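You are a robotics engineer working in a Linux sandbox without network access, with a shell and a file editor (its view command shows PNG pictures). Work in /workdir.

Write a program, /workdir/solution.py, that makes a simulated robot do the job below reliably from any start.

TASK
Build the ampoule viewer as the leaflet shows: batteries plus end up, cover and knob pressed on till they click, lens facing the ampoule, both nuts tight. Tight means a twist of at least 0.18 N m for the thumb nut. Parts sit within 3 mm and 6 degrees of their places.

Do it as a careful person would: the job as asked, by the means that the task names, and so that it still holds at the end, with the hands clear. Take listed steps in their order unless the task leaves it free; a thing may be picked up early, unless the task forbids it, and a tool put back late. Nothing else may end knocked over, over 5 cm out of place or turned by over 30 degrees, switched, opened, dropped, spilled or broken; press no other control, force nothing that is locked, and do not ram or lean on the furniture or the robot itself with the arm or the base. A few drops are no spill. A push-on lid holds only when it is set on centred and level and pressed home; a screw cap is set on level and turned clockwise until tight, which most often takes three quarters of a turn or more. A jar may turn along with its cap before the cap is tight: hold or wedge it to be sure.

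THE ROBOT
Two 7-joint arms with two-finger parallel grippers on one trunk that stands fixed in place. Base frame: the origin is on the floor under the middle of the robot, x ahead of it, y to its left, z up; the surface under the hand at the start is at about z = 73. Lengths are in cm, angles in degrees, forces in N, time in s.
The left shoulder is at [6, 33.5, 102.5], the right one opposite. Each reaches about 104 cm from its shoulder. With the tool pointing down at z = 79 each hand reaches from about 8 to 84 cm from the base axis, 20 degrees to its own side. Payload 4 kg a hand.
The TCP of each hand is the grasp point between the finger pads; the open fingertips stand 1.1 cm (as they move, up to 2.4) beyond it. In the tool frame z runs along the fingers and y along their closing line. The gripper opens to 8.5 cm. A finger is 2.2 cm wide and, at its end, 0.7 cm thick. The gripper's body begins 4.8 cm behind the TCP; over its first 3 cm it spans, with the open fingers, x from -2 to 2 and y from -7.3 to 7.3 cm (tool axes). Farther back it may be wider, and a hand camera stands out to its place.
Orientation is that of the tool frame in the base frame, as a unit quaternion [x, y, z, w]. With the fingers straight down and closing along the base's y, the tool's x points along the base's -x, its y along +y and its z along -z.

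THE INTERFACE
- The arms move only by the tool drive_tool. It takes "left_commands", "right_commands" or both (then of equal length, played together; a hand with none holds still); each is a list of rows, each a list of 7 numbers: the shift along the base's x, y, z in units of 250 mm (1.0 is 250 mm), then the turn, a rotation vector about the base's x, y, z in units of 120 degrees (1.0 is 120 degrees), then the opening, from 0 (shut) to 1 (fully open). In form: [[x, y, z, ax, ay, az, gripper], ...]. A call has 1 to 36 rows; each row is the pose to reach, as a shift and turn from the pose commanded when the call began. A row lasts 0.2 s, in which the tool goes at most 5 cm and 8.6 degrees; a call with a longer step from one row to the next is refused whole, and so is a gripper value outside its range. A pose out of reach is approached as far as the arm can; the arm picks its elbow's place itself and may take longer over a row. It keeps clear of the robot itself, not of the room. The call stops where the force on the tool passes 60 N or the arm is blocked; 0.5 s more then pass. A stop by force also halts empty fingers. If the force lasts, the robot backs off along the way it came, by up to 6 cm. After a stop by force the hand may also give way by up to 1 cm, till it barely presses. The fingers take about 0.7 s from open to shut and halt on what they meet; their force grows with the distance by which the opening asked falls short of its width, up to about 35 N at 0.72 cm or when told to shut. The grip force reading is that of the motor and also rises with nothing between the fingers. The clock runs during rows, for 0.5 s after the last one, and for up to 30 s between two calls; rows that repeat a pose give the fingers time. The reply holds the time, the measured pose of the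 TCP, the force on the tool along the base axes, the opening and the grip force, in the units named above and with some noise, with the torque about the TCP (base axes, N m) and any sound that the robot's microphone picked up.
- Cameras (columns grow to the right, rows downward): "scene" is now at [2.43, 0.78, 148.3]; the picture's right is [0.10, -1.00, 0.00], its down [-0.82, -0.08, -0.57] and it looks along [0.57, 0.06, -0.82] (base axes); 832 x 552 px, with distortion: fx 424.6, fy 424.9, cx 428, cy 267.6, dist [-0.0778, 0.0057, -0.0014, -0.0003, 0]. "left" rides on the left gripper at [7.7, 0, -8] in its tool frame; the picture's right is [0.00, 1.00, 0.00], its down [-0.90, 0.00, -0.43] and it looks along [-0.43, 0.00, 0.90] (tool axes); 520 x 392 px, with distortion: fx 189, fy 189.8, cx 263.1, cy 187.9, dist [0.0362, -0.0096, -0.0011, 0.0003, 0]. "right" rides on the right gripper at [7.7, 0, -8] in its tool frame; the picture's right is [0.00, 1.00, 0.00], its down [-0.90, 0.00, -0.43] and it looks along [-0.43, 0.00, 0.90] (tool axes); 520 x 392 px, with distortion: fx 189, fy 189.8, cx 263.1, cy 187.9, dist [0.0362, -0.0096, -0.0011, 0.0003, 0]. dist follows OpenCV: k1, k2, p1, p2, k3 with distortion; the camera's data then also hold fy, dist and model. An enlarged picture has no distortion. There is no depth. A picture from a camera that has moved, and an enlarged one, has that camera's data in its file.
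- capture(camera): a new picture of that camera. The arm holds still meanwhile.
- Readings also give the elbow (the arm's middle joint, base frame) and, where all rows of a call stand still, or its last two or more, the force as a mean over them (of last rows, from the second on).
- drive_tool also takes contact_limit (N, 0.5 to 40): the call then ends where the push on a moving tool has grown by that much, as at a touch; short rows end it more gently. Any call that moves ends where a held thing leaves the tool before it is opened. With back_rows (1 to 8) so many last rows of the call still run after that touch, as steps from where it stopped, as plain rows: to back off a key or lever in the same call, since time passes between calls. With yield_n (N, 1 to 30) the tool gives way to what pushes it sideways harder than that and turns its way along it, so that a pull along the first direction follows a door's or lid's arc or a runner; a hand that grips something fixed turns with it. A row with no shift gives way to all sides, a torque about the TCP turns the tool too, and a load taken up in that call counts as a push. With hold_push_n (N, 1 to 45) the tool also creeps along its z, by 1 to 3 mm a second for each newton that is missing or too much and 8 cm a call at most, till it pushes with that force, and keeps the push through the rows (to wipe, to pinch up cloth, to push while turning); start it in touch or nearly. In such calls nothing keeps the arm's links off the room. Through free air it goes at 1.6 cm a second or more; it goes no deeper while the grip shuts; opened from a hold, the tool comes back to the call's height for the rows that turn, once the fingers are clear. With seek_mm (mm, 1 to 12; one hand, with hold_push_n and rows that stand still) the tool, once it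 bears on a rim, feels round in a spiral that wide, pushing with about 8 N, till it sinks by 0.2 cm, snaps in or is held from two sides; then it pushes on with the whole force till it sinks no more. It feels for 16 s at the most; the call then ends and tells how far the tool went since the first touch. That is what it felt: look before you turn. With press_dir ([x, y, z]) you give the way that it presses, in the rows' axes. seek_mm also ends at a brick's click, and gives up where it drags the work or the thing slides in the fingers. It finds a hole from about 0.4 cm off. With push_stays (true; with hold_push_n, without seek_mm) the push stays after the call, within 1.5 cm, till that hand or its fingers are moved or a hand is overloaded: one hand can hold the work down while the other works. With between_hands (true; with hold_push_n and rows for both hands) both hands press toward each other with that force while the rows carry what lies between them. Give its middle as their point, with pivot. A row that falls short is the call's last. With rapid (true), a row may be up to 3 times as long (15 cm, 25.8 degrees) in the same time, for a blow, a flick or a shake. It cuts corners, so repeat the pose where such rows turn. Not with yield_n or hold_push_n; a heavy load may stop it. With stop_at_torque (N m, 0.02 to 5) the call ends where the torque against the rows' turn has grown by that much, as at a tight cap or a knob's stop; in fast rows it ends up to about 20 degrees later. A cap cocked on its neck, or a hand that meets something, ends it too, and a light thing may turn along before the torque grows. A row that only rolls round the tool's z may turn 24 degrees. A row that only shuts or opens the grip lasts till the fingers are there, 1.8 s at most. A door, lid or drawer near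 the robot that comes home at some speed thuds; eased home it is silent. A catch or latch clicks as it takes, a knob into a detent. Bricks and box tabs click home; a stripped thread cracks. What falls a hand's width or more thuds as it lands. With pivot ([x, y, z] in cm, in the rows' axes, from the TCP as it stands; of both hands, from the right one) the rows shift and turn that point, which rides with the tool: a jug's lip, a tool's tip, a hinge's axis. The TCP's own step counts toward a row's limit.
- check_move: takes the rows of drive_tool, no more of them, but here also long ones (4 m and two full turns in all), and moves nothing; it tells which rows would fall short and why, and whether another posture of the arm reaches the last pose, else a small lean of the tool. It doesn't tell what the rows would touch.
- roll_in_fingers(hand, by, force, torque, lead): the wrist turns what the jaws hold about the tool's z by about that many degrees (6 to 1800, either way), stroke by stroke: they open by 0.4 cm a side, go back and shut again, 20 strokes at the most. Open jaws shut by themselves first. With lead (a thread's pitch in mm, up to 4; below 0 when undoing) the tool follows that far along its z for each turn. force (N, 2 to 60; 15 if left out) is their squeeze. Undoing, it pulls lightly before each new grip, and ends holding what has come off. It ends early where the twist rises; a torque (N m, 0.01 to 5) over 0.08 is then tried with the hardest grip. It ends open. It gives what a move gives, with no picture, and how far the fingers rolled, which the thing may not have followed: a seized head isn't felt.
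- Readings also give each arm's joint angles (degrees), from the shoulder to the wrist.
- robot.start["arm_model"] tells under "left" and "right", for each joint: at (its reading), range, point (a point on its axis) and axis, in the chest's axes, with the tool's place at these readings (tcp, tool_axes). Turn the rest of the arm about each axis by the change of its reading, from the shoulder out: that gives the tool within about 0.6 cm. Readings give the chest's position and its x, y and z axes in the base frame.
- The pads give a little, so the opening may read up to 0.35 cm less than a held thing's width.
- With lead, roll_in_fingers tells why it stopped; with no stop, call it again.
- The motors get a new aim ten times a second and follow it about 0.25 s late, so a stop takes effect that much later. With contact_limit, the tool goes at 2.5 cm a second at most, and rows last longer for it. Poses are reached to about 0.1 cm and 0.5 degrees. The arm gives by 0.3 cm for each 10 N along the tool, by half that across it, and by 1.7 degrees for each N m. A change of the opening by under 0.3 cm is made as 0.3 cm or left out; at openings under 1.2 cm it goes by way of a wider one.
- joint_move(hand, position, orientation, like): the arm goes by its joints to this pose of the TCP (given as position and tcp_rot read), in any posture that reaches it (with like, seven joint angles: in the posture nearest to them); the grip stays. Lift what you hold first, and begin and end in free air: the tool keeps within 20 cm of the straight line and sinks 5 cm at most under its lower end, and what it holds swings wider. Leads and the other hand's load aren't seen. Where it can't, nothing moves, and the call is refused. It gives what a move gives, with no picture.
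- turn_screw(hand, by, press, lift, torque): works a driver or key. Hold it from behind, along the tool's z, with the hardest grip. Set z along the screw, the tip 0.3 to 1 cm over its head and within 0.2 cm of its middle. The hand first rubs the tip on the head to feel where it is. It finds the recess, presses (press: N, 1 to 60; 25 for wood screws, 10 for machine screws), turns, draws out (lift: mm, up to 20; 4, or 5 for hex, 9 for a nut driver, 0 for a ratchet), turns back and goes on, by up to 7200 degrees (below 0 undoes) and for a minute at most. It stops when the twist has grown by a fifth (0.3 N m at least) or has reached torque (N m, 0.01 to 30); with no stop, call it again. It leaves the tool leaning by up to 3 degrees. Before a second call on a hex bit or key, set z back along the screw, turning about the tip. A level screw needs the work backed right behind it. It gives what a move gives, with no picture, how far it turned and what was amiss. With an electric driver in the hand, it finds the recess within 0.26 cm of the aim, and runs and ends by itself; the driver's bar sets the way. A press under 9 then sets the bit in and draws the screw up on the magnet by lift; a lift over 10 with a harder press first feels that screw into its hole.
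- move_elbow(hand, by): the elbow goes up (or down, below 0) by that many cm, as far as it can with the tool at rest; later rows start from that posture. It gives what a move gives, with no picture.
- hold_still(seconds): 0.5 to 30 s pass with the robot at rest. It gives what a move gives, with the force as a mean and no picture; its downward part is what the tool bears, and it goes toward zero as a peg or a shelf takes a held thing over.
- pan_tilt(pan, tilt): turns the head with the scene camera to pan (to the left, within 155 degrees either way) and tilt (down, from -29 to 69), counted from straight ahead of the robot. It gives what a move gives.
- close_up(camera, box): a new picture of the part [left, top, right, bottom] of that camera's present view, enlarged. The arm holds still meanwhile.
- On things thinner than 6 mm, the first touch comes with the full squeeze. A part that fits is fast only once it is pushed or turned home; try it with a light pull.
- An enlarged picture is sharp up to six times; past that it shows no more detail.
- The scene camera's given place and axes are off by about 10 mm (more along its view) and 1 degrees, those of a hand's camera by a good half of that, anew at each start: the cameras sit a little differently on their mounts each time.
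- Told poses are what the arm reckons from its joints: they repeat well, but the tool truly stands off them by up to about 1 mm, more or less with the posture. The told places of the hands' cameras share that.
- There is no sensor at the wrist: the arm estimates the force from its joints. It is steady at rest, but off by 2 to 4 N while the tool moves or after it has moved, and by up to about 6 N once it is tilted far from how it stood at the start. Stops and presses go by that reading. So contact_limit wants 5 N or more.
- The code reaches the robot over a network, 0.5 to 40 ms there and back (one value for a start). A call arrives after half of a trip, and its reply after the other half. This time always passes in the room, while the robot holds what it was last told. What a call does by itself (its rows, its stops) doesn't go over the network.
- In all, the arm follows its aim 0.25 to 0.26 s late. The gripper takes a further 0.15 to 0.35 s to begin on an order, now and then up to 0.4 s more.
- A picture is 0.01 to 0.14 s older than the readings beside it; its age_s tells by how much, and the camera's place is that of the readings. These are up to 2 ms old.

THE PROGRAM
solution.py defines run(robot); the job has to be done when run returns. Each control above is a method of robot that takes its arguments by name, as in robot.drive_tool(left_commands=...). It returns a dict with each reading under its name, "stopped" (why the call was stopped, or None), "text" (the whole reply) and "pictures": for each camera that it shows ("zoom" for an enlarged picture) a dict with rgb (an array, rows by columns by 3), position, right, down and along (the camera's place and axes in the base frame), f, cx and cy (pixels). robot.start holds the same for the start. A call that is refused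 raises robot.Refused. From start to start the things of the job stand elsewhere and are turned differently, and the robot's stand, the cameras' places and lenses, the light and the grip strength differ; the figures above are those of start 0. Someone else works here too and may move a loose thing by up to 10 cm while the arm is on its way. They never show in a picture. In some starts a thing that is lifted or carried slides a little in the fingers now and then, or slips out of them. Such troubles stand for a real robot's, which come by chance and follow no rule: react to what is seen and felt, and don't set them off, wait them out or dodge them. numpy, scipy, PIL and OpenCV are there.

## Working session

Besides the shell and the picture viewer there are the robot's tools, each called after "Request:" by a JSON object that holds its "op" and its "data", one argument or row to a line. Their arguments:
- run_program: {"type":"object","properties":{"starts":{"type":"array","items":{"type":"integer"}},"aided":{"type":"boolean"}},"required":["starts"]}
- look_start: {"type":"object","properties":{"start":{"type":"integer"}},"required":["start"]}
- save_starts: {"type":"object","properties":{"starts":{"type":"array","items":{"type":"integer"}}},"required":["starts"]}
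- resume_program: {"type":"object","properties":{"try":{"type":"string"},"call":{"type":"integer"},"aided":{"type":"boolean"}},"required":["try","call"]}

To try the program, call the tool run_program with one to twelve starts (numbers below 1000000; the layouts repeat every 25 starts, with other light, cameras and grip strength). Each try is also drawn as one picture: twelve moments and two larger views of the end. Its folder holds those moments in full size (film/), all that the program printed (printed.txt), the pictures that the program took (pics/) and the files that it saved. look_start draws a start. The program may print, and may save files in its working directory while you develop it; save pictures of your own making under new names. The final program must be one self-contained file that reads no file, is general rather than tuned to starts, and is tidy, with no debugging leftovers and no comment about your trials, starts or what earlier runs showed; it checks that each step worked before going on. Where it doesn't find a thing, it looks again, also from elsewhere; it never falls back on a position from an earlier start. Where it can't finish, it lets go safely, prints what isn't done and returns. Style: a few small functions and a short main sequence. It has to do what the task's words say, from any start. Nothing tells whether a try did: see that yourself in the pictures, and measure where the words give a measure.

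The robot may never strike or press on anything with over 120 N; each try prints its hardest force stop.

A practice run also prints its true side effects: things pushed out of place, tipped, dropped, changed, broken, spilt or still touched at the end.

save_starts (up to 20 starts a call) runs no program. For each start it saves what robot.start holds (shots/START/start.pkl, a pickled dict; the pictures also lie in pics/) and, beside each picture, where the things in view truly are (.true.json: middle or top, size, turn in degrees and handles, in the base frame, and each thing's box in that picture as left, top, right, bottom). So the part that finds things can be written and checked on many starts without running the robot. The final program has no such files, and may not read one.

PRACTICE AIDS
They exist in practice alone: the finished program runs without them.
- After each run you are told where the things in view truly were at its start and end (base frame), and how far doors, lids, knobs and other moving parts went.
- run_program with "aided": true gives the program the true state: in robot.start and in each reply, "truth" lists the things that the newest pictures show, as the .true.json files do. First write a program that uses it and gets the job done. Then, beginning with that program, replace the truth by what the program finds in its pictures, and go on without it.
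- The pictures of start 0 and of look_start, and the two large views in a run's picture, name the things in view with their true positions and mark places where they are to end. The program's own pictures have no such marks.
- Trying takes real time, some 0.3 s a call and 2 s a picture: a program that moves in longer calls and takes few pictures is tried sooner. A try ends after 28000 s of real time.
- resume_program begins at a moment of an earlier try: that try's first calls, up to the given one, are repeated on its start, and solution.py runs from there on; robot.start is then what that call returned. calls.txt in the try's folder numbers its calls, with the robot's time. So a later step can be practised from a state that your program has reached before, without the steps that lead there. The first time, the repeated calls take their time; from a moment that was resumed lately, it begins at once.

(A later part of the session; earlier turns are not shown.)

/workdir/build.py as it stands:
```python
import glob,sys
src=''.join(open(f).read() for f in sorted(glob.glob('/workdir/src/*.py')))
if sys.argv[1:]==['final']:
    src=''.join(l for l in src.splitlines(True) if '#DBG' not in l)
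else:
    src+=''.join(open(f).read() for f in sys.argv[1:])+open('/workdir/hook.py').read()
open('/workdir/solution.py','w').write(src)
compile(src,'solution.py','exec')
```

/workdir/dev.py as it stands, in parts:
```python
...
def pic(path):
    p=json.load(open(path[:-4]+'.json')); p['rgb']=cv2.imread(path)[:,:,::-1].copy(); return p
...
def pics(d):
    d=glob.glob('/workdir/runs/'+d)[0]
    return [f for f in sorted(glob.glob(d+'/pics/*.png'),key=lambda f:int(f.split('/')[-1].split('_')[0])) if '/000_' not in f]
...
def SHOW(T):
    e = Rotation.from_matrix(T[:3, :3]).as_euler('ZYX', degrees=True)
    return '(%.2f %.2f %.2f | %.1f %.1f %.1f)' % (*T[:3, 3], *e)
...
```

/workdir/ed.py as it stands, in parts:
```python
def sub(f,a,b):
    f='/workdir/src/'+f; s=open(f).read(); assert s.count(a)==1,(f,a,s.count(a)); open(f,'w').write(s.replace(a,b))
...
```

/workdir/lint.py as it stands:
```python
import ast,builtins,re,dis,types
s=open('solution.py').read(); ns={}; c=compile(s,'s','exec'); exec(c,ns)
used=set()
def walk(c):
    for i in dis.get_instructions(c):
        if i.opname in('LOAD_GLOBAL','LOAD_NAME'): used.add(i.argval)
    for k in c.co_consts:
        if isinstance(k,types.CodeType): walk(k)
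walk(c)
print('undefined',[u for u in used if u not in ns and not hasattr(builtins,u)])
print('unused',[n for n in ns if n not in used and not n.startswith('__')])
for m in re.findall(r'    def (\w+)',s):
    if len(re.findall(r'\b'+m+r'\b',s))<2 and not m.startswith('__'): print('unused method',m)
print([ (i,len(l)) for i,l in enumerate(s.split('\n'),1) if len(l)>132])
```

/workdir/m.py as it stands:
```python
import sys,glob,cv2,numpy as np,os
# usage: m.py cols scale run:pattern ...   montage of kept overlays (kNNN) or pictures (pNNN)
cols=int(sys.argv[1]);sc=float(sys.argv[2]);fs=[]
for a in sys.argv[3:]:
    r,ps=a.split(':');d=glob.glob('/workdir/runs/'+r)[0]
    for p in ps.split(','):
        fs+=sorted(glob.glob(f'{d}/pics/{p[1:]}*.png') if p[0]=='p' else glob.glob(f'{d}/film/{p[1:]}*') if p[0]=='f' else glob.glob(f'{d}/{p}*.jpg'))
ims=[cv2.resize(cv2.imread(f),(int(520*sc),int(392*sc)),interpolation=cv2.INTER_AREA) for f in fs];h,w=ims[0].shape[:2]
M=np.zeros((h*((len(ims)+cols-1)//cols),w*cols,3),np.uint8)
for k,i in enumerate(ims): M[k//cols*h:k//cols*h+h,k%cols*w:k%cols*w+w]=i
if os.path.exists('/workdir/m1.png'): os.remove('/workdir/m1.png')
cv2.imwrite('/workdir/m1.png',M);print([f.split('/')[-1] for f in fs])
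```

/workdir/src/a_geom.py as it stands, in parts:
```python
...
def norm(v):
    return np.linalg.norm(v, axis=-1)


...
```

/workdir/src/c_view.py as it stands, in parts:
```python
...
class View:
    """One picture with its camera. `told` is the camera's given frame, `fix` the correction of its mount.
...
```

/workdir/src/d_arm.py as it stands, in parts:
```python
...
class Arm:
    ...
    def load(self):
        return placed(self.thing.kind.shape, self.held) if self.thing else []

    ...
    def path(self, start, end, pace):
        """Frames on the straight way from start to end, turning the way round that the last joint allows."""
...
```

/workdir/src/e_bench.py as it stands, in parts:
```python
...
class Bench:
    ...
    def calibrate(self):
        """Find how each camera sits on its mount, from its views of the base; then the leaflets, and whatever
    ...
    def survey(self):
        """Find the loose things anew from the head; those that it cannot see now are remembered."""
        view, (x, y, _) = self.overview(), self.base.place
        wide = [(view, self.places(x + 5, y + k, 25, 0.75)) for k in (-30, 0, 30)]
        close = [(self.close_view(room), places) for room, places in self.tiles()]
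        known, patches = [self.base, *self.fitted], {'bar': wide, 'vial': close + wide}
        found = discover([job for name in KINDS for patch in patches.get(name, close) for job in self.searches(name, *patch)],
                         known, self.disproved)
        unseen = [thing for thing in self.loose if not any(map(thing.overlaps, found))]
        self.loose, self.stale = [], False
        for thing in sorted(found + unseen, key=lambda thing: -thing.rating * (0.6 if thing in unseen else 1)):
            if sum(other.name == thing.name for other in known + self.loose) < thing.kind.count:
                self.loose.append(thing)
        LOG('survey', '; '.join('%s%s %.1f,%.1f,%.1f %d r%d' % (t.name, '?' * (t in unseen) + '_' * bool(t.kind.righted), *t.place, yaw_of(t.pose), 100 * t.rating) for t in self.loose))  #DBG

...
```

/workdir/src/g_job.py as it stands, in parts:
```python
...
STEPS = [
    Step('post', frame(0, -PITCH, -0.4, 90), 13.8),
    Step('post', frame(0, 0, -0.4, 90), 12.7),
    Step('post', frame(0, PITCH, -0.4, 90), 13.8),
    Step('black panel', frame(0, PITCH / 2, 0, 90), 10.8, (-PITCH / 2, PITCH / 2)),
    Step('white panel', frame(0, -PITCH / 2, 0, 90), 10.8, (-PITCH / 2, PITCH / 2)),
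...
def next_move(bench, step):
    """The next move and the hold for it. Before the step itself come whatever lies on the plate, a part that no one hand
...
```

View /workdir/m1.png

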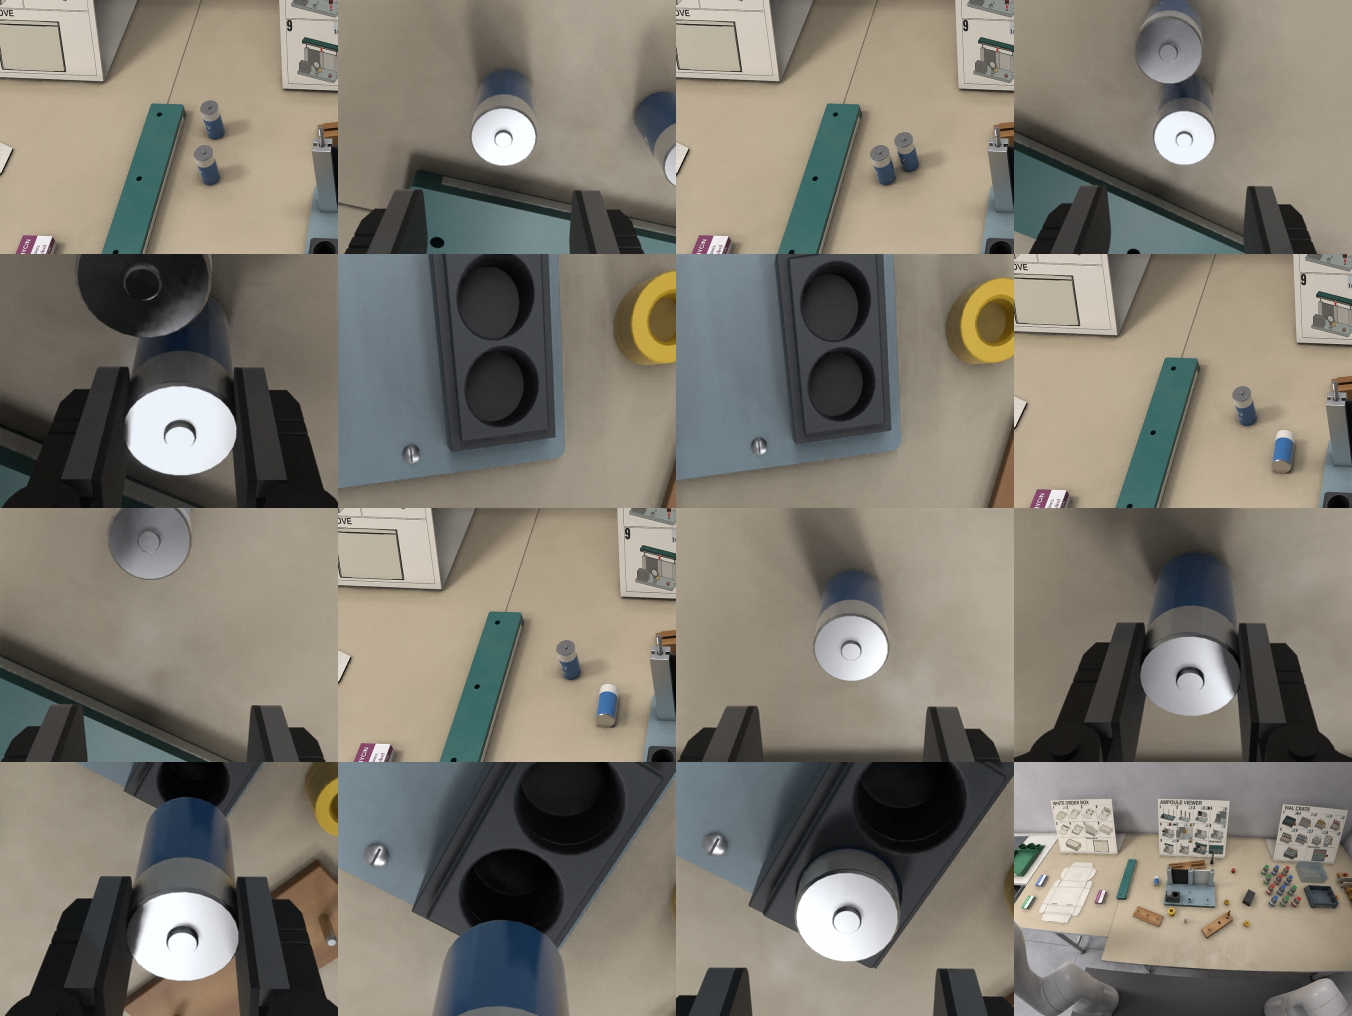

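Request:
{"op": "run_program", "data": {
  "starts": [112,118,122,107,109,116]
}}

```text
start 112: the program ran to its end; ended at 5168 s after 2012 calls; force stops 0; side effects: none; picture: runs/036_start112/film.png
truly, at the start (base frame, cm): grooved post middle [32.8, 18.9, 79.4], turned -55.0 degrees; grooved post middle [35.9, 14.3, 79.4], turned -55.0 degrees; grooved post middle [39.1, 9.7, 79.4], turned -55.0 degrees; black panel middle [69.0, -0.5, 79.1], turned -85.0 degrees; white panel middle [70.1, -13.6, 79.1], turned -85.0 degrees; lamp bar middle [68.2, 27.9, 73.8], turned -108.0 degrees; battery middle [75.3, 8.7, 75.5], turned 132.0 degrees; battery middle [52.8, 15.6, 75.5], turned -56.0 degrees; spinner cup middle [53.6, -40.3, 74.4], turned 51.0 degrees; lens stalk middle [77.1, -7.8, 75.0], turned -54.0 degrees; magnifying lens middle [53.2, 2.2, 77.9], turned -72.0 degrees; test ampoule middle [45.4, -36.2, 77.1], turned -74.0 degrees; thumb nut middle [70.7, -30.8, 73.7], turned 105.0 degrees; thumb nut middle [40.4, -5.6, 73.7], turned -4.0 degrees; battery cover middle [66.6, -42.0, 74.4], turned -125.0 degrees; dimmer knob middle [56.1, -22.3, 73.9], turned 161.0 degrees
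truly, at the end (base frame, cm): grooved post middle [58.8, -7.5, 79.8], turned -89.0 degrees; grooved post middle [58.8, 3.6, 79.8], turned -90.0 degrees; grooved post middle [58.8, -18.5, 79.8], turned -90.0 degrees; black panel middle [58.7, -1.9, 79.9], turned -90.0 degrees; white panel middle [58.8, -12.9, 80.0], turned -90.0 degrees; lamp bar middle [68.2, 27.9, 73.8], turned -108.0 degrees; battery middle [49.8, -0.2, 77.3], turned 132.0 degrees; battery middle [49.7, 2.9, 77.3], turned -116.0 degrees; spinner cup middle [53.6, -40.3, 74.4], turned 51.0 degrees; lens stalk middle [77.1, -7.8, 75.0], turned -54.0 degrees; magnifying lens middle [53.2, 2.2, 77.9], turned -72.0 degrees; test ampoule middle [45.4, -36.2, 77.1], turned -74.0 degrees; thumb nut middle [70.7, -30.8, 73.7], turned 105.0 degrees; thumb nut middle [40.4, -5.6, 73.7], turned -4.0 degrees; battery cover middle [28.8, -27.6, 74.4], turned -93.0 degrees; dimmer knob middle [49.8, -17.0, 75.7], turned 145.0 degrees
Trouble: the cover was dropped.
Trouble: the cover does not get to its place.
Trouble: the cover does not get to its place.
Trouble: the cover was dropped.
Trouble: the cover does not get to its place.
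Trouble: the cover does not get to its place.
Trouble: the cover does not get to its place.
Trouble: the cover does not get to its place.
Trouble: the cover was dropped.
Trouble: the cover does not get to its place.
Trouble: the cover does not get to its place.
Trouble: the cover was dropped.
Not done: the cover is not fitted; the stalk is not fitted; the cup is not fitted; the ampoule is not fitted; the lens is not fitted; the bar is not fitted; the nut is not fitted; the nut is not fitted.

start 118: the program ran to its end; ended at 1156 s after 363 calls; force stops 0; side effects: none; picture: runs/036_start118/film.png
truly, at the start (base frame, cm): grooved post middle [59.0, 33.0, 79.4], turned -90.0 degrees; grooved post middle [58.9, 27.4, 79.4], turned -90.0 degrees; grooved post middle [58.9, 21.8, 79.4], turned -90.0 degrees; black panel middle [78.9, 5.6, 79.1], turned -92.0 degrees; white panel middle [78.4, -7.6, 79.1], turned -92.0 degrees; lamp bar middle [68.6, 39.2, 73.8], turned 97.0 degrees; battery middle [40.3, 11.3, 75.5], turned 144.0 degrees; battery middle [84.3, 34.8, 75.5], turned -84.0 degrees; spinner cup middle [48.8, -19.9, 74.4], turned 15.0 degrees; lens stalk middle [74.0, -16.7, 75.0], turned 170.0 degrees; magnifying lens middle [53.0, 5.8, 76.3], turned 118.0 degrees; test ampoule middle [59.7, -28.8, 77.1], turned -82.0 degrees; thumb nut middle [45.5, -4.7, 73.7], turned -77.0 degrees; thumb nut middle [61.7, -35.7, 73.7], turned -103.0 degrees; battery cover middle [83.9, -28.3, 74.4], turned -109.0 degrees; dimmer knob middle [45.3, -31.4, 73.9], turned -52.0 degrees
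truly, at the end (base frame, cm): grooved post middle [68.8, 2.5, 79.8], turned 91.0 degrees; grooved post middle [68.8, 13.5, 79.8], turned -91.0 degrees; grooved post middle [68.8, -8.5, 79.8], turned -90.0 degrees; black panel middle [68.7, 7.9, 79.9], turned -90.0 degrees; white panel middle [68.9, -3.0, 80.0], turned -90.0 degrees; lamp bar middle [68.2, 2.5, 86.2], turned -90.0 degrees; battery middle [59.7, 12.7, 77.3], turned 144.0 degrees; battery middle [59.8, 9.8, 77.3], turned -39.0 degrees; spinner cup middle [63.6, 2.5, 76.0], turned 106.0 degrees; lens stalk middle [59.0, 2.5, 76.6], turned -160.0 degrees; magnifying lens middle [59.0, 2.5, 80.7], turned 90.0 degrees; test ampoule middle [63.5, 2.5, 79.4], turned -68.0 degrees; thumb nut middle [68.8, 13.5, 87.7], turned -97.0 degrees; thumb nut middle [68.8, -8.5, 87.7], turned -125.0 degrees; battery cover middle [59.8, 11.3, 78.8], turned -90.0 degrees; dimmer knob middle [59.8, -7.0, 75.7], turned -24.0 degrees
The viewer is built.

start 122: the program ran to its end; ended at 1200 s after 383 calls; force stops 0; side effects: none; picture: runs/036_start122/film.png
truly, at the start (base frame, cm): grooved post middle [61.7, 29.0, 79.4], turned -125.0 degrees; grooved post middle [58.5, 24.4, 79.4], turned -125.0 degrees; grooved post middle [55.3, 19.8, 79.4], turned -125.0 degrees; black panel middle [66.6, 7.1, 79.1], turned -95.0 degrees; white panel middle [65.4, -6.0, 79.1], turned -95.0 degrees; lamp bar middle [74.7, 39.8, 73.8], turned 168.0 degrees; battery middle [40.2, -1.5, 75.5], turned 122.0 degrees; battery middle [73.7, 13.0, 75.5], turned -15.0 degrees; spinner cup middle [63.2, -35.0, 74.4], turned 17.0 degrees; lens stalk middle [71.6, -19.2, 75.0], turned 165.0 degrees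; magnifying lens middle [45.6, 8.1, 76.3], turned -123.0 degrees; test ampoule middle [52.8, -28.3, 77.1], turned -103.0 degrees; thumb nut middle [39.3, -16.5, 73.7], turned -119.0 degrees; thumb nut middle [74.9, -2.7, 73.7], turned -100.0 degrees; battery cover middle [63.6, -16.8, 74.4], turned 4.0 degrees; dimmer knob middle [34.0, 3.3, 73.9], turned 61.0 degrees
truly, at the end (base frame, cm): grooved post middle [58.8, 2.5, 79.8], turned -90.0 degrees; grooved post middle [58.8, 13.5, 79.8], turned -90.0 degrees; grooved post middle [58.8, -8.5, 79.8], turned -89.0 degrees; black panel middle [58.7, 7.9, 79.9], turned -90.0 degrees; white panel middle [58.7, -3.0, 80.0], turned -90.0 degrees; lamp bar middle [58.2, 2.4, 86.2], turned -90.0 degrees; battery middle [49.8, 12.9, 77.3], turned 122.0 degrees; battery middle [49.8, 9.8, 77.3], turned -30.0 degrees; spinner cup middle [53.6, 2.5, 76.0], turned 79.0 degrees; lens stalk middle [49.0, 2.5, 76.6], turned -165.0 degrees; magnifying lens middle [49.0, 2.5, 80.7], turned -90.0 degrees; test ampoule middle [53.5, 2.6, 79.4], turned -74.0 degrees; thumb nut middle [58.8, 13.5, 87.7], turned -123.0 degrees; thumb nut middle [58.8, -8.5, 87.7], turned -77.0 degrees; battery cover middle [49.8, 11.3, 78.8], turned -90.0 degrees; dimmer knob middle [49.8, -7.0, 75.7], turned 62.0 degrees
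The viewer is built.

start 107: the program ran to its end; ended at 1133 s after 357 calls; force stops 0; side effects: none; picture: runs/036_start107/film.png
truly, at the start (base frame, cm): grooved post middle [44.9, 24.6, 79.4], turned -58.0 degrees; grooved post middle [47.9, 19.9, 79.4], turned -58.0 degrees; grooved post middle [50.9, 15.1, 79.4], turned -58.0 degrees; black panel middle [71.9, -9.4, 79.1], turned -94.0 degrees; white panel middle [71.0, -22.6, 79.1], turned -94.0 degrees; lamp bar middle [80.3, 31.1, 73.8], turned 5.0 degrees; battery middle [74.9, 11.7, 75.5], turned -46.0 degrees; battery middle [40.5, 0.8, 75.5], turned 136.0 degrees; spinner cup middle [67.6, -39.3, 74.4], turned -1.0 degrees; lens stalk middle [47.8, -12.5, 75.0], turned 132.0 degrees; magnifying lens middle [48.9, -37.6, 76.3], turned 109.0 degrees; test ampoule middle [58.1, -38.2, 77.1], turned -87.0 degrees; thumb nut middle [63.7, -21.8, 73.7], turned -83.0 degrees; thumb nut middle [48.5, -22.6, 73.7], turned 79.0 degrees; battery cover middle [77.9, -37.5, 74.4], turned -58.0 degrees; dimmer knob middle [48.1, 1.0, 73.9], turned -29.0 degrees
truly, at the end (base frame, cm): grooved post middle [63.8, 8.5, 79.8], turned -90.0 degrees; grooved post middle [63.8, -2.5, 79.8], turned -90.0 degrees; grooved post middle [63.8, -13.5, 79.8], turned -90.0 degrees; black panel middle [63.7, 3.0, 80.0], turned -90.0 degrees; white panel middle [63.7, -7.9, 79.9], turned -90.0 degrees; lamp bar middle [63.2, -2.6, 86.2], turned -90.0 degrees; battery middle [54.8, 4.8, 77.3], turned -1.0 degrees; battery middle [54.8, 7.8, 77.3], turned 136.0 degrees; spinner cup middle [58.6, -2.5, 76.0], turned 76.0 degrees; lens stalk middle [54.0, -2.5, 76.6], turned 132.0 degrees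; magnifying lens middle [54.0, -2.5, 80.7], turned 90.0 degrees; test ampoule middle [58.5, -2.5, 79.4], turned -57.0 degrees; thumb nut middle [63.8, -13.5, 87.7], turned -59.0 degrees; thumb nut middle [63.8, 8.5, 87.7], turned 79.0 degrees; battery cover middle [54.8, 6.3, 78.8], turned -90.0 degrees; dimmer knob middle [54.8, -12.0, 75.7], turned 2.0 degrees
The viewer is built.

start 109: the program ran to its end; ended at 1103 s after 355 calls; force stops 0; side effects: none; picture: runs/036_start109/film.png
truly, at the start (base frame, cm): grooved post middle [40.9, 29.0, 79.4], turned -101.0 degrees; grooved post middle [39.8, 23.5, 79.4], turned -101.0 degrees; grooved post middle [38.8, 18.0, 79.4], turned -101.0 degrees; black panel middle [67.2, 21.1, 79.1], turned -92.0 degrees; white panel middle [66.6, 7.9, 79.1], turned -92.0 degrees; lamp bar middle [67.3, 41.4, 73.8], turned -80.0 degrees; battery middle [47.6, 43.3, 75.5], turned -105.0 degrees; battery middle [44.5, 48.9, 75.5], turned 44.0 degrees; spinner cup middle [62.5, -11.3, 74.4], turned -81.0 degrees; lens stalk middle [46.1, -0.3, 75.0], turned -94.0 degrees; magnifying lens middle [62.9, -3.0, 76.3], turned -36.0 degrees; test ampoule middle [48.0, -21.2, 77.1], turned -108.0 degrees; thumb nut middle [36.6, -5.2, 73.7], turned -54.0 degrees; thumb nut middle [69.1, -2.7, 73.7], turned -47.0 degrees; battery cover middle [65.9, -20.2, 74.4], turned -7.0 degrees; dimmer knob middle [70.3, -13.9, 73.9], turned -162.0 degrees
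truly, at the end (base frame, cm): grooved post middle [58.7, 12.5, 79.8], turned -90.0 degrees; grooved post middle [58.8, 1.5, 79.8], turned -89.0 degrees; grooved post middle [58.7, 23.5, 79.8], turned -90.0 degrees; black panel middle [58.7, 18.0, 80.0], turned -90.0 degrees; white panel middle [58.7, 7.0, 79.9], turned -90.0 degrees; lamp bar middle [58.1, 12.5, 86.2], turned -90.0 degrees; battery middle [49.8, 19.8, 77.3], turned -134.0 degrees; battery middle [49.7, 22.8, 77.3], turned -16.0 degrees; spinner cup middle [53.6, 12.5, 76.0], turned -6.0 degrees; lens stalk middle [49.0, 12.5, 76.6], turned -79.0 degrees; magnifying lens middle [49.0, 12.6, 80.7], turned -90.0 degrees; test ampoule middle [53.5, 12.5, 79.4], turned -93.0 degrees; thumb nut middle [58.8, 23.5, 87.7], turned -44.0 degrees; thumb nut middle [58.8, 1.5, 87.7], turned -64.0 degrees; battery cover middle [49.8, 21.3, 78.8], turned -90.0 degrees; dimmer knob middle [49.8, 3.0, 75.7], turned -117.0 degrees
The viewer is built.

start 116: the program ran to its end; ended at 1259 s after 429 calls; force stops 0; side effects: none; picture: runs/036_start116/film.png
truly, at the start (base frame, cm): grooved post middle [48.0, 42.4, 79.4], turned -89.0 degrees; grooved post middle [48.1, 36.8, 79.4], turned -89.0 degrees; grooved post middle [48.2, 31.2, 79.4], turned -89.0 degrees; black panel middle [66.0, 26.4, 79.1], turned -85.0 degrees; white panel middle [67.2, 13.2, 79.1], turned -85.0 degrees; lamp bar middle [78.5, 45.8, 73.8], turned 107.0 degrees; battery middle [36.9, 13.2, 75.5], turned 172.0 degrees; battery middle [34.9, 36.7, 75.5], turned 49.0 degrees; spinner cup middle [68.0, -9.7, 74.4], turned -134.0 degrees; lens stalk middle [56.8, -4.4, 75.0], turned -55.0 degrees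; magnifying lens middle [42.7, 4.7, 76.3], turned 47.0 degrees; test ampoule middle [47.7, -19.5, 77.1], turned -96.0 degrees; thumb nut middle [62.2, -13.8, 73.7], turned 117.0 degrees; thumb nut middle [71.5, -21.0, 73.7], turned -35.0 degrees; battery cover middle [68.9, -2.7, 74.4], turned 163.0 degrees; dimmer knob middle [37.3, 0.0, 73.9], turned -3.0 degrees
truly, at the end (base frame, cm): grooved post middle [58.8, 1.5, 79.8], turned -90.0 degrees; grooved post middle [58.8, 23.5, 79.8], turned -89.0 degrees; grooved post middle [58.8, 12.5, 79.8], turned -91.0 degrees; black panel middle [58.8, 18.0, 80.0], turned -90.0 degrees; white panel middle [58.7, 7.1, 80.0], turned -90.0 degrees; lamp bar middle [58.1, 12.4, 86.2], turned -90.0 degrees; battery middle [49.7, 19.8, 77.3], turned -158.0 degrees; battery middle [49.8, 22.8, 77.3], turned 4.0 degrees; spinner cup middle [53.6, 12.5, 76.0], turned -89.0 degrees; lens stalk middle [49.0, 12.5, 76.6], turned 36.0 degrees; magnifying lens middle [49.0, 12.5, 80.7], turned 90.0 degrees; test ampoule middle [53.5, 12.6, 79.4], turned -81.0 degrees; thumb nut middle [58.8, 1.5, 87.7], turned 104.0 degrees; thumb nut middle [58.8, 23.5, 87.7], turned 11.0 degrees; battery cover middle [49.8, 21.3, 78.8], turned -90.0 degrees; dimmer knob middle [49.8, 3.0, 75.7], turned -6.0 degrees
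Trouble: the white panel was dropped.
Trouble: the nut was dropped.
The viewer is built.
```

```bash
cd /workdir; python3 - <<'E'
import glob,json,os
fs=sorted(glob.glob('runs/036_start112/pics/*.png'),key=lambda f:int(os.path.basename(f).split('_')[0]))
print(len(fs))
out=[]
for f in fs:
    n=int(os.path.basename(f).split('_')[0])
    if 200<n<520:
        j=json.load(open(f[:-4]+'.json')); p=j.get('position')
        out.append('%d%s'%(n,'S' if 'scene' in f else 's' if p[2]>140 else 'h(%.0f,%.0f,%.0f)'%tuple(p)))
print(' '.join(out))
E
```

```text
537
201h(50,0,100) 211h(50,0,97) 213h(56,-22,93) 217h(56,-22,87) 220h(50,-17,95) 221h(50,-17,95) 231h(50,-17,94) 233S 235h(71,-35,90) 239h(71,-36,84) 243h(31,-5,87) 253S 255h(31,-18,91) 259h(31,-18,85) 264S 265s 266s 267s 268s 269s 270s 271S 273h(31,-19,91) 277h(30,-19,85) 280h(29,-33,89) 290S 292h(29,-33,91) 296h(29,-33,85) 299h(31,-18,89) 309S 311h(31,-18,91) 315h(31,-18,85) 318h(29,-33,89) 328S 330h(29,-33,91) 334h(29,-33,85) 337h(31,-18,89) 347S 349h(31,-18,91) 353h(31,-18,85) 356h(29,-33,89) 366S 368h(29,-33,91) 372h(29,-33,85) 375h(31,-18,89) 385S 387h(31,-18,91) 391h(31,-18,85) 394h(29,-33,89) 404S 406h(29,-33,91) 410h(29,-33,85) 413h(31,-18,89) 422S 424h(31,-18,91) 428h(31,-18,85) 431h(29,-33,89) 440S 442h(29,-33,91) 446h(29,-33,85) 449h(31,-18,89) 458S 459s 460s 461s 462s 463s 464s 465S 467h(31,-18,91) 471h(31,-18,85) 474h(29,-33,89) 483S 485h(29,-33,91) 489h(29,-33,85) 492h(31,-18,89) 501S 503h(31,-18,91) 507h(31,-18,85) 510h(29,-33,89) 519S
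```

```bash
cd /workdir && python3 m.py 4 .65 '036_start112:p235,p239,p243,p253,p255,p259,p273,p277,p280,p292,p296,p299'
```

```text
['235_zoom.png', '239_zoom.png', '243_zoom.png', '253_scene.png', '255_zoom.png', '259_zoom.png', '273_zoom.png', '277_zoom.png', '280_zoom.png', '292_zoom.png', '296_zoom.png', '299_zoom.png']
```

View /workdir/m1.png

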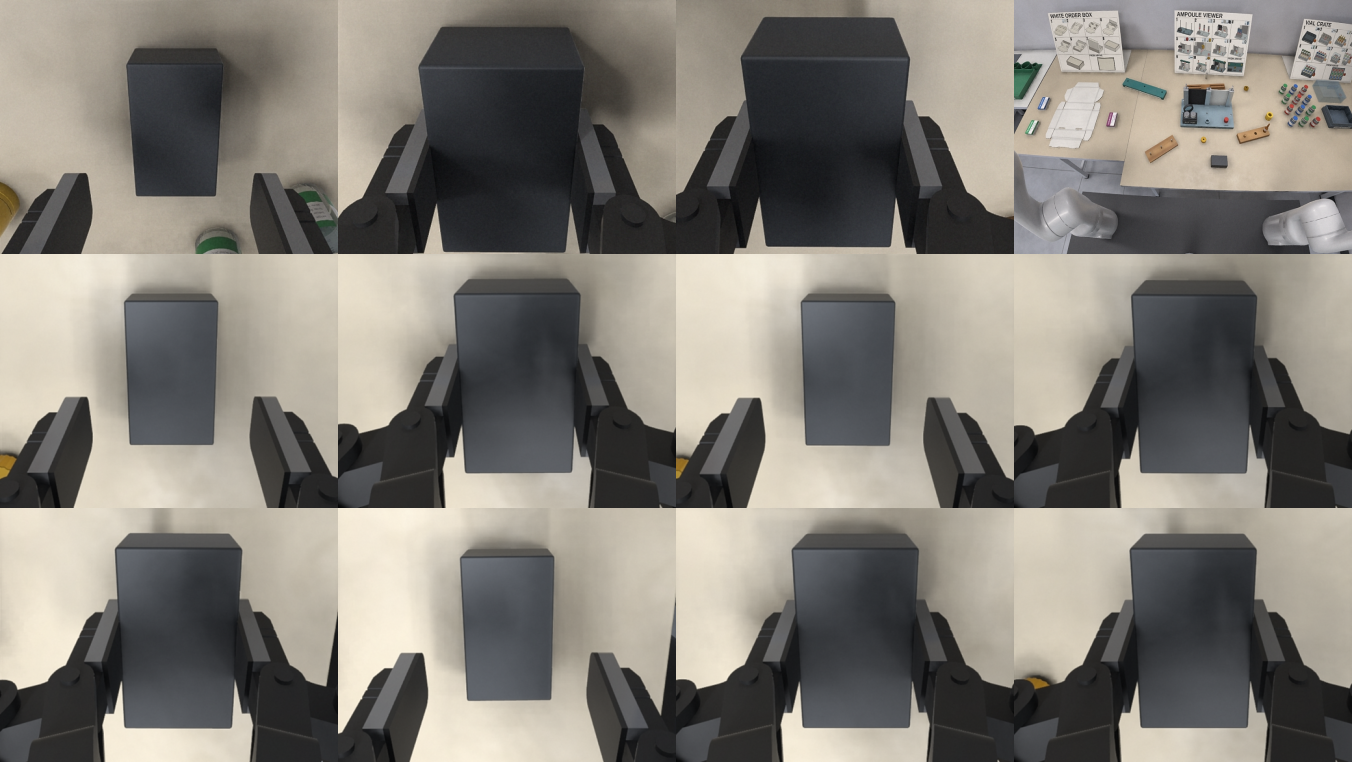

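```bash
cd /workdir && cat t18.py | head -50; ls runs/036_start112/pics | grep png | sort -n | head -36 | tr '\n' ' '; grep -H "plate\|lens" runs/*start12/log.txt runs/*start37/log.txt runs/*start62/log.txt runs/*start87/log.txt 2>/dev/null | grep -v survey | cut -c1-220 | head -20
```

```text
"""first survey of stored runs, against the truth"""
from dev import *
import re,multiprocessing as mp
def num(s): 
    a=[float(x) for x in s.replace('|',' ').split()]; return frame(*a)
class Fake:
    def __init__(s,d,k):
        s.L=pics(d); s.k=k; s.start={'pictures':{'scene':pic(s.L[k])}}
    def capture(s,**k): s.k+=1; return {'pictures':{'scene':pic(s.L[s.k-1])}}
    def close_up(s,**k): s.k+=1; return {'pictures':{'zoom':pic(s.L[s.k-1])}}
def bench_of(d,which=1):
    log=open(glob.glob('runs/'+d)[0]+'/log.txt').read()
    L=pics(d); sc=[i for i,f in enumerate(L[:-6]) if f.endswith('scene.png') and all(g.endswith('zoom.png') and abs(json.load(open(g[:-4]+'.json'))['position'][2]-148)<8 for g in L[i+1:i+7])]
    b=Bench.__new__(Bench); b.robot=Fake(d,sc[which-1 if which>0 else which]); b.arms=[]; b.lens=b.robot.start['pictures']['scene']
    b.fix=num(re.findall(r'scene fix \((.*?)\)',log)[-1]); b.base=Thing(KINDS['base'],num(re.findall(r'calib \w+ \(.*?\) \((.*?)\)',log)[-1]))
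    b.fitted,b.loose,b.disproved,b.racks,b.strayed,b.faults=[],[],[],[],set(),[]; b.find_leaflets()
    return b
def one(d):
    import dev; dev.LOG=lambda *a:None
    b=bench_of(d); t0=time.process_time(); b.survey(); tr=truth(int(d.split('start')[1])%25); out=[]
    for t in b.loose:
        if t.name in GRIPS:
            e=min([norm((T-t.pose)[:2,3]) for n,T in tr if n==t.name]+[99])
            if e>1 or (t.rating<.55 or t.name in ("battery","ampoule")): out.append('%s%s r%d'%('FALSE(%.0f,%.0f) '%tuple(t.place[:2])*int(e>1),t.name,100*t.rating))
    for n,T in tr:
        if not any(t.name==n and norm((T-t.pose)[:2,3])<1 for t in b.loose): out.append('miss %s(%.0f,%.0f)'%(n,*T[:2,3]))
    return '%s %.0fs vials %d | '%(d,time.process_time()-t0,len(b.named('vial')))+'; '.join(out)
if __name__=='__main__':
    D=sys.argv[1:] or [os.path.basename(d) for d in sorted(glob.glob('runs/01[678]*'))]
    with mp.Pool(os.cpu_count()) as p: print('\n'.join(p.map(one,D)))
000_left.png 000_right.png 000_scene.png 004_scene.png 005_zoom.png 008_zoom.png 010_zoom.png 012_zoom.png 015_zoom.png 019_zoom.png 022_zoom.png 024_zoom.png 027_zoom.png 030_scene.png 031_zoom.png 032_zoom.png 033_zoom.png 034_zoom.png 035_zoom.png 036_zoom.png 039_zoom.png 044_zoom.png 048_zoom.png 049_zoom.png 060_zoom.png 063_zoom.png 067_zoom.png 071_zoom.png 072_zoom.png 083_zoom.png 086_zoom.png 090_zoom.png 094_zoom.png 095_zoom.png 105_zoom.png 107_zoom.png runs/024_start12/log.txt:[346] TROUBLE no hand can take the lens 
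runs/024_start12/log.txt:[362] sweep lens 70.025 -7.371 []
runs/024_start12/log.txt:[364] sweep lens 70.025 -7.371 [('(58.04 1.32 74.60 | -141.0 -0.0 -0.0)', 0.37)]
runs/024_start12/log.txt:[366] sweep lens 40.025 -7.371 []
runs/024_start12/log.txt:[368] sweep lens 40.025 -7.371 [('(53.50 2.63 74.60 | 91.7 0.0 -0.0)', 0.78)]
runs/024_start12/log.txt:[371] TROUBLE no hand can take the lens 
runs/024_start12/log.txt:[387] sweep lens 40.025 -7.371 []
runs/024_start12/log.txt:[389] sweep lens 40.025 -7.371 [('(53.63 3.13 74.60 | 95.4 -0.0 0.0)', 0.49)]
runs/024_start12/log.txt:[392] TROUBLE no hand can take the lens 
runs/024_start12/log.txt:[401] plan lens_ left cost 13.099 w 4.95 (69.22 5.05 75.08 | -101.8 -65.0 -180.0) (31.02 -13.84 78.31 | -90.0 31.0 180.0)
runs/024_start12/log.txt:[403] inspect lens (68.93 3.64 73.00 | 78.2 -0.0 -0.0) -> (68.27 2.95 73.80 | 106.6 0.0 -0.0) 0.166 [1:0.03 0:0.17 0:0.06 0:0.06 1:0.06 1:0.07 1:0.04 2:0.08 2:0.06 2:0.10]
runs/024_start12/log.txt:[403] TROUBLE the lens is not where it was seen 
runs/024_start12/log.txt:[421] sweep lens 70.025 -7.371 []
runs/024_start12/log.txt:[423] sweep lens 70.025 -7.371 []
runs/024_start12/log.txt:[426] sweep lens 70.025 24.629 []
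runs/024_start12/log.txt:[428] sweep lens 70.025 24.629 []
runs/024_start12/log.txt:[431] sweep lens 40.025 -7.371 []
runs/024_start12/log.txt:[433] sweep lens 40.025 -7.371 []
runs/024_start12/log.txt:[436] sweep lens 40.025 24.629 []
runs/024_start12/log.txt:[438] sweep lens 40.025 24.629 []
```

```bash
cd /workdir && export OMP_NUM_THREADS=1; grep -H "\] plate" runs/*/log.txt | grep -v "plate \[\]" | cut -c1-260 | head -30; cat > t59.py <<'E'
"""replay calibrate + first survey of a final-build run from its pictures"""
from dev import *
import dev
d=sys.argv[1]; L=[f for f in pics(d)]
L=[f for f in L if not os.path.basename(f).startswith('000_')]
class R:
    k=0
    def __init__(s): s.start={'pictures':{c:pic(f'runs/{d}/pics/000_{c}.png') for c in('scene','left','right')}}
    def nxt(s): s.k+=1; return pic(L[s.k-1])
    def capture(s,**k): return {'pictures':{'scene':s.nxt()}}
    def close_up(s,**k): return {'pictures':{'zoom':s.nxt()}}
def read(s,r): s.reply={s.name+'_position':np.zeros(3)}; s.pose=np.eye(4); s.opening=8.5
Arm.read=read; Arm.park=lambda s:None; Arm.travel=lambda s,T:None; Arm.can_carry=lambda *k:True
dev.LOG=print
b=Bench(R()); cp=Bench.check_plate; V=[]
Bench.check_plate=lambda s,v:(V.extend(v),cp(s,v))
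b.calibrate(); print('REJ',[(t.name,SHOW(t.pose),round(float(t.rating),2)) for t in dev.REJ if t.rating>.25])
b.survey(); k=b.robot.k
r=b.robot; b.robot=None
for a in b.arms: a.robot=None
pickle.dump((b,V),open(f'/tmp/b_{d}.pkl','wb'))
E
time timeout 400 python3 t59.py 036_start112 2>&1 | cut -c1-900; python3 m.py 4 .65 '036_start112:p008,p010,p012,p015,p019,p022,p024,p027'
```

```text
runs/025_start18/log.txt:[21] plate [('lens', '(68.22 3.45 74.60 | 102.4 0.0 0.0)', 0.33), ('stalk', '(69.11 12.56 74.60 | 0.0 -0.0 -0.0)', 0.36)]
runs/025_start37/log.txt:[21] plate [('lens', '(53.34 2.14 74.60 | 108.1 0.0 -0.0)', 0.65), ('knob', '(55.82 -20.89 74.60 | -0.0 -0.0 -0.0)', 0.47)]
runs/025_start38/log.txt:[21] plate [('cover', '(55.79 3.74 74.60 | 0.1 -0.0 -0.0)', 0.31), ('battery', '(57.91 -6.70 74.60 | -0.0 -0.0 0.0)', 0.31), ('stalk', '(60.74 -15.36 74.60 | -0.0 0.0 -0.0)', 0.35)]
runs/025_start41/log.txt:[21] plate [('battery', '(57.90 23.02 74.60 | 0.0 0.0 0.0)', 0.33)]
runs/030_start43/log.txt:[21] plate [('stalk', '(69.45 14.10 74.60 | 0.0 0.0 0.0)', 0.53), ('lens', '(69.48 -8.75 74.60 | 149.2 -0.0 0.0)', 0.34)]
runs/030_start44/log.txt:[22] plate [('lens', '(58.87 22.70 74.60 | 95.3 -0.0 -0.0)', 0.48), ('stalk', '(58.80 2.50 74.60 | -0.0 -0.0 0.0)', 0.47)]
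runs/030_start47/log.txt:[21] plate [('cover', '(55.89 13.82 74.60 | 0.0 0.0 0.0)', 0.38), ('lens', '(59.60 -8.66 74.60 | 149.4 -0.0 0.0)', 0.37), ('stalk', '(47.41 6.27 74.60 | -0.0 -0.0 0.0)', 0.37)]
runs/030_start49/log.txt:[21] plate [('cover', '(65.96 8.76 74.60 | 0.1 0.0 0.0)', 0.38), ('lens', '(68.92 -12.25 74.60 | 94.1 -0.0 0.0)', 0.45), ('stalk', '(67.99 -1.51 74.60 | 0.0 0.0 -0.0)', 0.39)]
base [('(59.01 -7.91 74.60 | -0.3 -0.0 0.0)', 0.8), ('(63.66 2.76 74.60 | 55.8 0.0 0.0)', 0.24)]
fits [0.44, 0.49, 0.85, 0.85, 0.86, 0.86, 0.62, 0.46]
fits [0.29, 0.37, 0.53, 0.7, 0.7, 0.7, 0.45, 0.5]
fits [0.26, 0.31, 0.73, 0.73, 0.73, 0.73, 0.43, 0.36]
fits [0.37, 0.37, 0.39, 0.75, 0.75, 0.75, 0.56, 0.51]
fits [0.25, 0.33, 0.36, 0.76, 0.76, 0.76, 0.53, 0.53]
calib left (0.20 0.25 -0.29 | 0.2 0.0 0.0) (58.81 -7.40 74.60 | -0.1 -0.0 0.0) [0.71, 0.72, 0.74, 0.76]
fits [0.33, 0.74, 0.74, 0.74, 0.45, 0.41, 0.37, 0.29]
fits [0.68, 0.68, 0.68, 0.68, 0.48, 0.44, 0.39, 0.39]
fits [0.75, 0.76, 0.77, 0.76, 0.49, 0.46, 0.33, 0.43]
fits [0.53, 0.82, 0.82, 0.58, 0.57, 0.48, 0.44, 0.28]
calib right (0.33 -0.10 0.82 | -0.1 0.4 0.7) (58.76 -7.33 74.60 | 0.1 0.0 0.0) [0.74, 0.68, 0.75, 0.8]
scene fix (-1.05 -0.89 -0.51 | -0.4 0.3 -0.7) 0.8583329019397989
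leaflet (22.96 -2.00 0.00 | 0.0 0.0 0.0)
plate [('lens', '(53.36 1.76 74.60 | 108.3 0.0 -0.0)', 0.69), ('knob', '(55.70 -20.67 74.60 | -0.0 -0.0 -0.0)', 0.5), ('stalk', '(58.61 -17.48 74.60 | -0.0 0.0 -0.0)', 0.41)]
REJ [('battery', '(58.03 -7.98 74.60 | -0.0 -0.0 -0.0)', 0.28), ('battery', '(53.03 -0.87 74.60 | -0.0 -0.0 -0.0)', 0.26), ('lens', '(53.40 -1.18 74.60 | 116.4 0.0 0.0)', 0.29), ('lens', '(60.86 -9.21 74.60 | 134.7 -0.0 0.0)', 0.26), ('stalk', '(59.57 -18.68 74.60 | 0.0 0.0 -0.0)', 0.39), ('stalk', '(58.20 -6.32 74.60 | 0.0 -0.0 -0.0)', 0.35), ('stalk', '(53.65 -20.22 74.60 | -0.0 -0.0 -0.0)', 0.32), ('stalk', '(50.83 -13.91 74.60 | 0.0 0.0 -0.0)', 0.3), ('stalk', '(59.64 4.82 74.60 | 0.0 0.0 -0.0)', 0.3), ('stalk', '(53.62 -1.47 74.60 | -0.0 0.0 0.0)', 0.29), ('stalk', '(50.69 -8.56 74.60 | -0.0 -0.0 -0.0)', 0.29)]
survey cover 66.5,-41.8,73.0 54 r99; knob 56.0,-22.1,73.0 0 r98; black panel 68.8,-0.3,73.7 94 r95; nut 40.4,-5.5,73.0 0 r93; cup 53.5,-40.1,73.0 0 r90; nut 70.6,-30.6,73.0 0 r87; vial 63.4,-57.8,73.0 0 r86; vial 56.9,-51.3,73.0 0 r86; vial 50.5,-57.6,73.0 0 r86; vial 69.7,-57.6,73.0 0 r85; vial 57.0,-57.7,73.0 0 r84; vial 63.5,-51.6,73.0 0 r84; vial 69.5,-51.3,73.0 0 r82; vial 50.2,-51.5,73.0 0 r81; bar 68.2,28.2,73.0 -107 r79; battery 75.3,8.9,73.0 0 r75; battery 52.8,15.8,73.0 0 r74; post 32.7,19.0,73.8 123 r74; block 43.7,-30.2,73.0 105 r73; post 39.1,9.8,73.8 124 r71; white panel 70.0,-13.4,73.7 95 r69; ampoule 45.4,-36.1,73.4 0 r68; stalk 77.0,-7.7,73.0 0 r63; post 35.7,14.2,73.8 110 r50; lens 53.3,2.4,74.6 118 r44
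['008_zoom.png', '010_zoom.png', '012_zoom.png', '015_zoom.png', '019_zoom.png', '022_zoom.png', '024_zoom.png', '027_zoom.png']
real	1m6.802s
user	1m6.547s
sys	0m1.222s
```

View /workdir/m1.png

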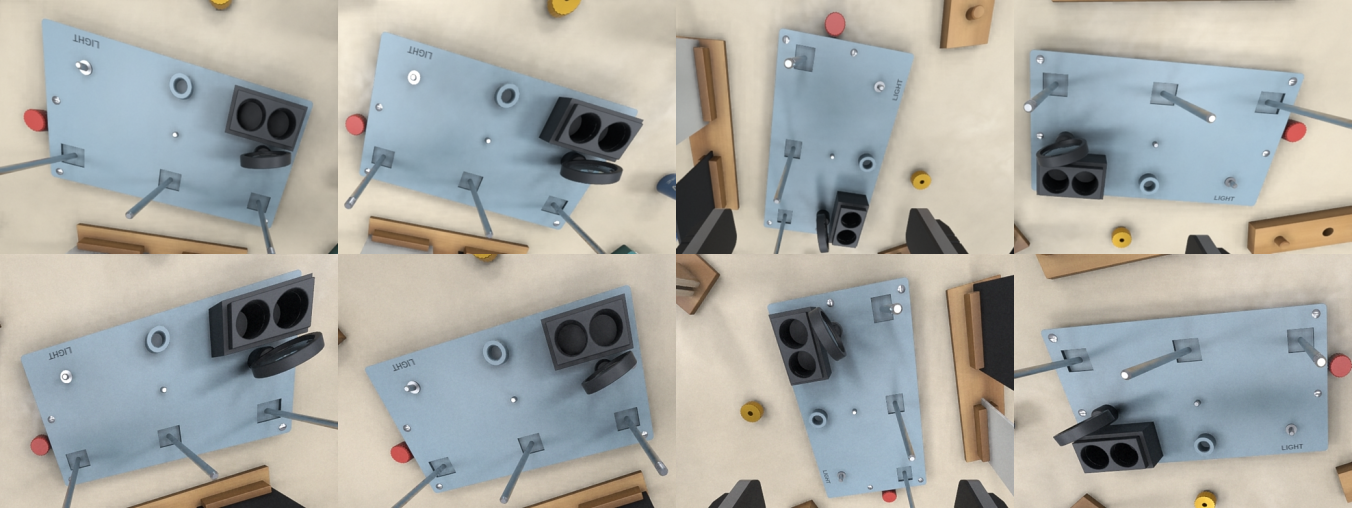

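```bash
cd /workdir && export OMP_NUM_THREADS=1; python3 - <<'E'
from ed import *
sub('e_bench.py','''        """Find the loose things anew from the head; those that it cannot see now are remembered."""''','''        """Find the loose things anew from the head; those that it sees worse now, or not at all, are remembered."""''')
sub('e_bench.py','''        unseen = [thing for thing in self.loose if not any(map(thing.overlaps, found))]
''','''        for thing in found:
            same = [old for old in self.loose if old.kind.shape is thing.kind.shape and norm(old.place - thing.place) < 1.5]
            thing.rating = max(sighting.rating for sighting in [thing, *same])
        unseen = [thing for thing in self.loose if not any(map(thing.overlaps, found))]
''')
E
python3 build.py; cat >> t59.py <<'E'
b.robot=r; k0=k-7
def ov(): r.k=k0; return View(r.nxt(),b.fix,b.table)
b.overview=ov
mv,h=next_move(b,STEPS[0]); print(mv.__name__,h.thing.name,h.arm.name,h.cost,h.width,SHOW(h.pick@h.grasp),SHOW(h.put@h.grasp))
E
(timeout 300 python3 t59.py 036_start112 2>&1 | tail -2 | sed 's/vial [^;]*;//g' | cut -c1-900) & (timeout 300 python3 t59.py 035_start121 2>&1 | grep -v "^fits\|^REJ" | tail -3 | sed 's/vial [^;]*;//g' | cut -c1-900); wait
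```

```text
plate [('lens', '(54.16 2.28 74.60 | 26.3 0.0 -0.0)', 0.88), ('stalk', '(58.68 -2.43 74.60 | 0.0 0.0 0.0)', 0.39)]
survey knob 74.3,-11.4,73.0 0 r98; cover 60.3,-21.2,73.0 107 r96; nut 53.2,-9.3,73.0 0 r93; cup 57.2,-28.8,73.0 0 r92; nut 32.6,-27.9,73.0 0 r92;  black panel 68.6,15.9,73.7 88 r90;    lens 54.2,2.3,74.6 26 r88;  bar 68.3,38.8,73.0 -83 r82;   block 45.2,-17.1,73.0 92 r80; white panel 68.3,2.7,73.7 88 r79;  stalk 40.5,-0.1,73.0 0 r74; post 44.5,28.0,73.8 106 r73; post 43.8,33.6,73.8 109 r70; battery 55.9,37.6,73.0 0 r69; post 43.0,39.2,73.8 99 r69; battery 59.9,43.9,73.0 0 r68; ampoule 45.6,-23.2,73.4 0 r67
set_aside lens right 2.2344836818491083 4.95 (54.20 2.30 79.82 | 116.2 0.0 -180.0) (38.85 12.60 78.22 | 180.0 0.0 -180.0)
survey cover 66.5,-41.8,73.0 54 r99; knob 56.0,-22.1,73.0 0 r98; black panel 68.8,-0.3,73.7 94 r95; nut 40.4,-5.5,73.0 0 r93; cup 53.5,-40.1,73.0 0 r90; nut 70.6,-30.6,73.0 0 r87;         bar 68.2,28.2,73.0 -107 r79; battery 75.3,8.9,73.0 0 r75; battery 52.8,15.8,73.0 0 r74; post 32.7,19.0,73.8 123 r74; block 43.7,-30.2,73.0 105 r73; post 39.1,9.8,73.8 124 r71; white panel 70.0,-13.4,73.7 95 r69; lens 53.3,2.4,74.6 118 r69; ampoule 45.4,-36.1,73.4 0 r68; stalk 77.0,-7.7,73.0 0 r63; post 35.7,14.2,73.8 110 r50
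set_aside lens right 3.599634451351461 1.0 (52.99 2.95 81.94 | 118.2 20.0 -180.0) (32.76 -11.70 80.34 | 90.0 20.0 -180.0)
```

```bash
cd /workdir && python3 build.py final && python3 lint.py && diff final_035.py solution.py; cp solution.py final_037.py
```

```text
undefined []
unused ['run']
[]
938c938
<         """Find the loose things anew from the head; those that it cannot see now are remembered."""
---
>         """Find the loose things anew from the head; those that it sees worse now, or not at all, are remembered."""
944a945,947
>         for thing in found:
>             same = [old for old in self.loose if old.kind.shape is thing.kind.shape and norm(old.place - thing.place) < 1.5]
>             thing.rating = max(sighting.rating for sighting in [thing, *same])
```

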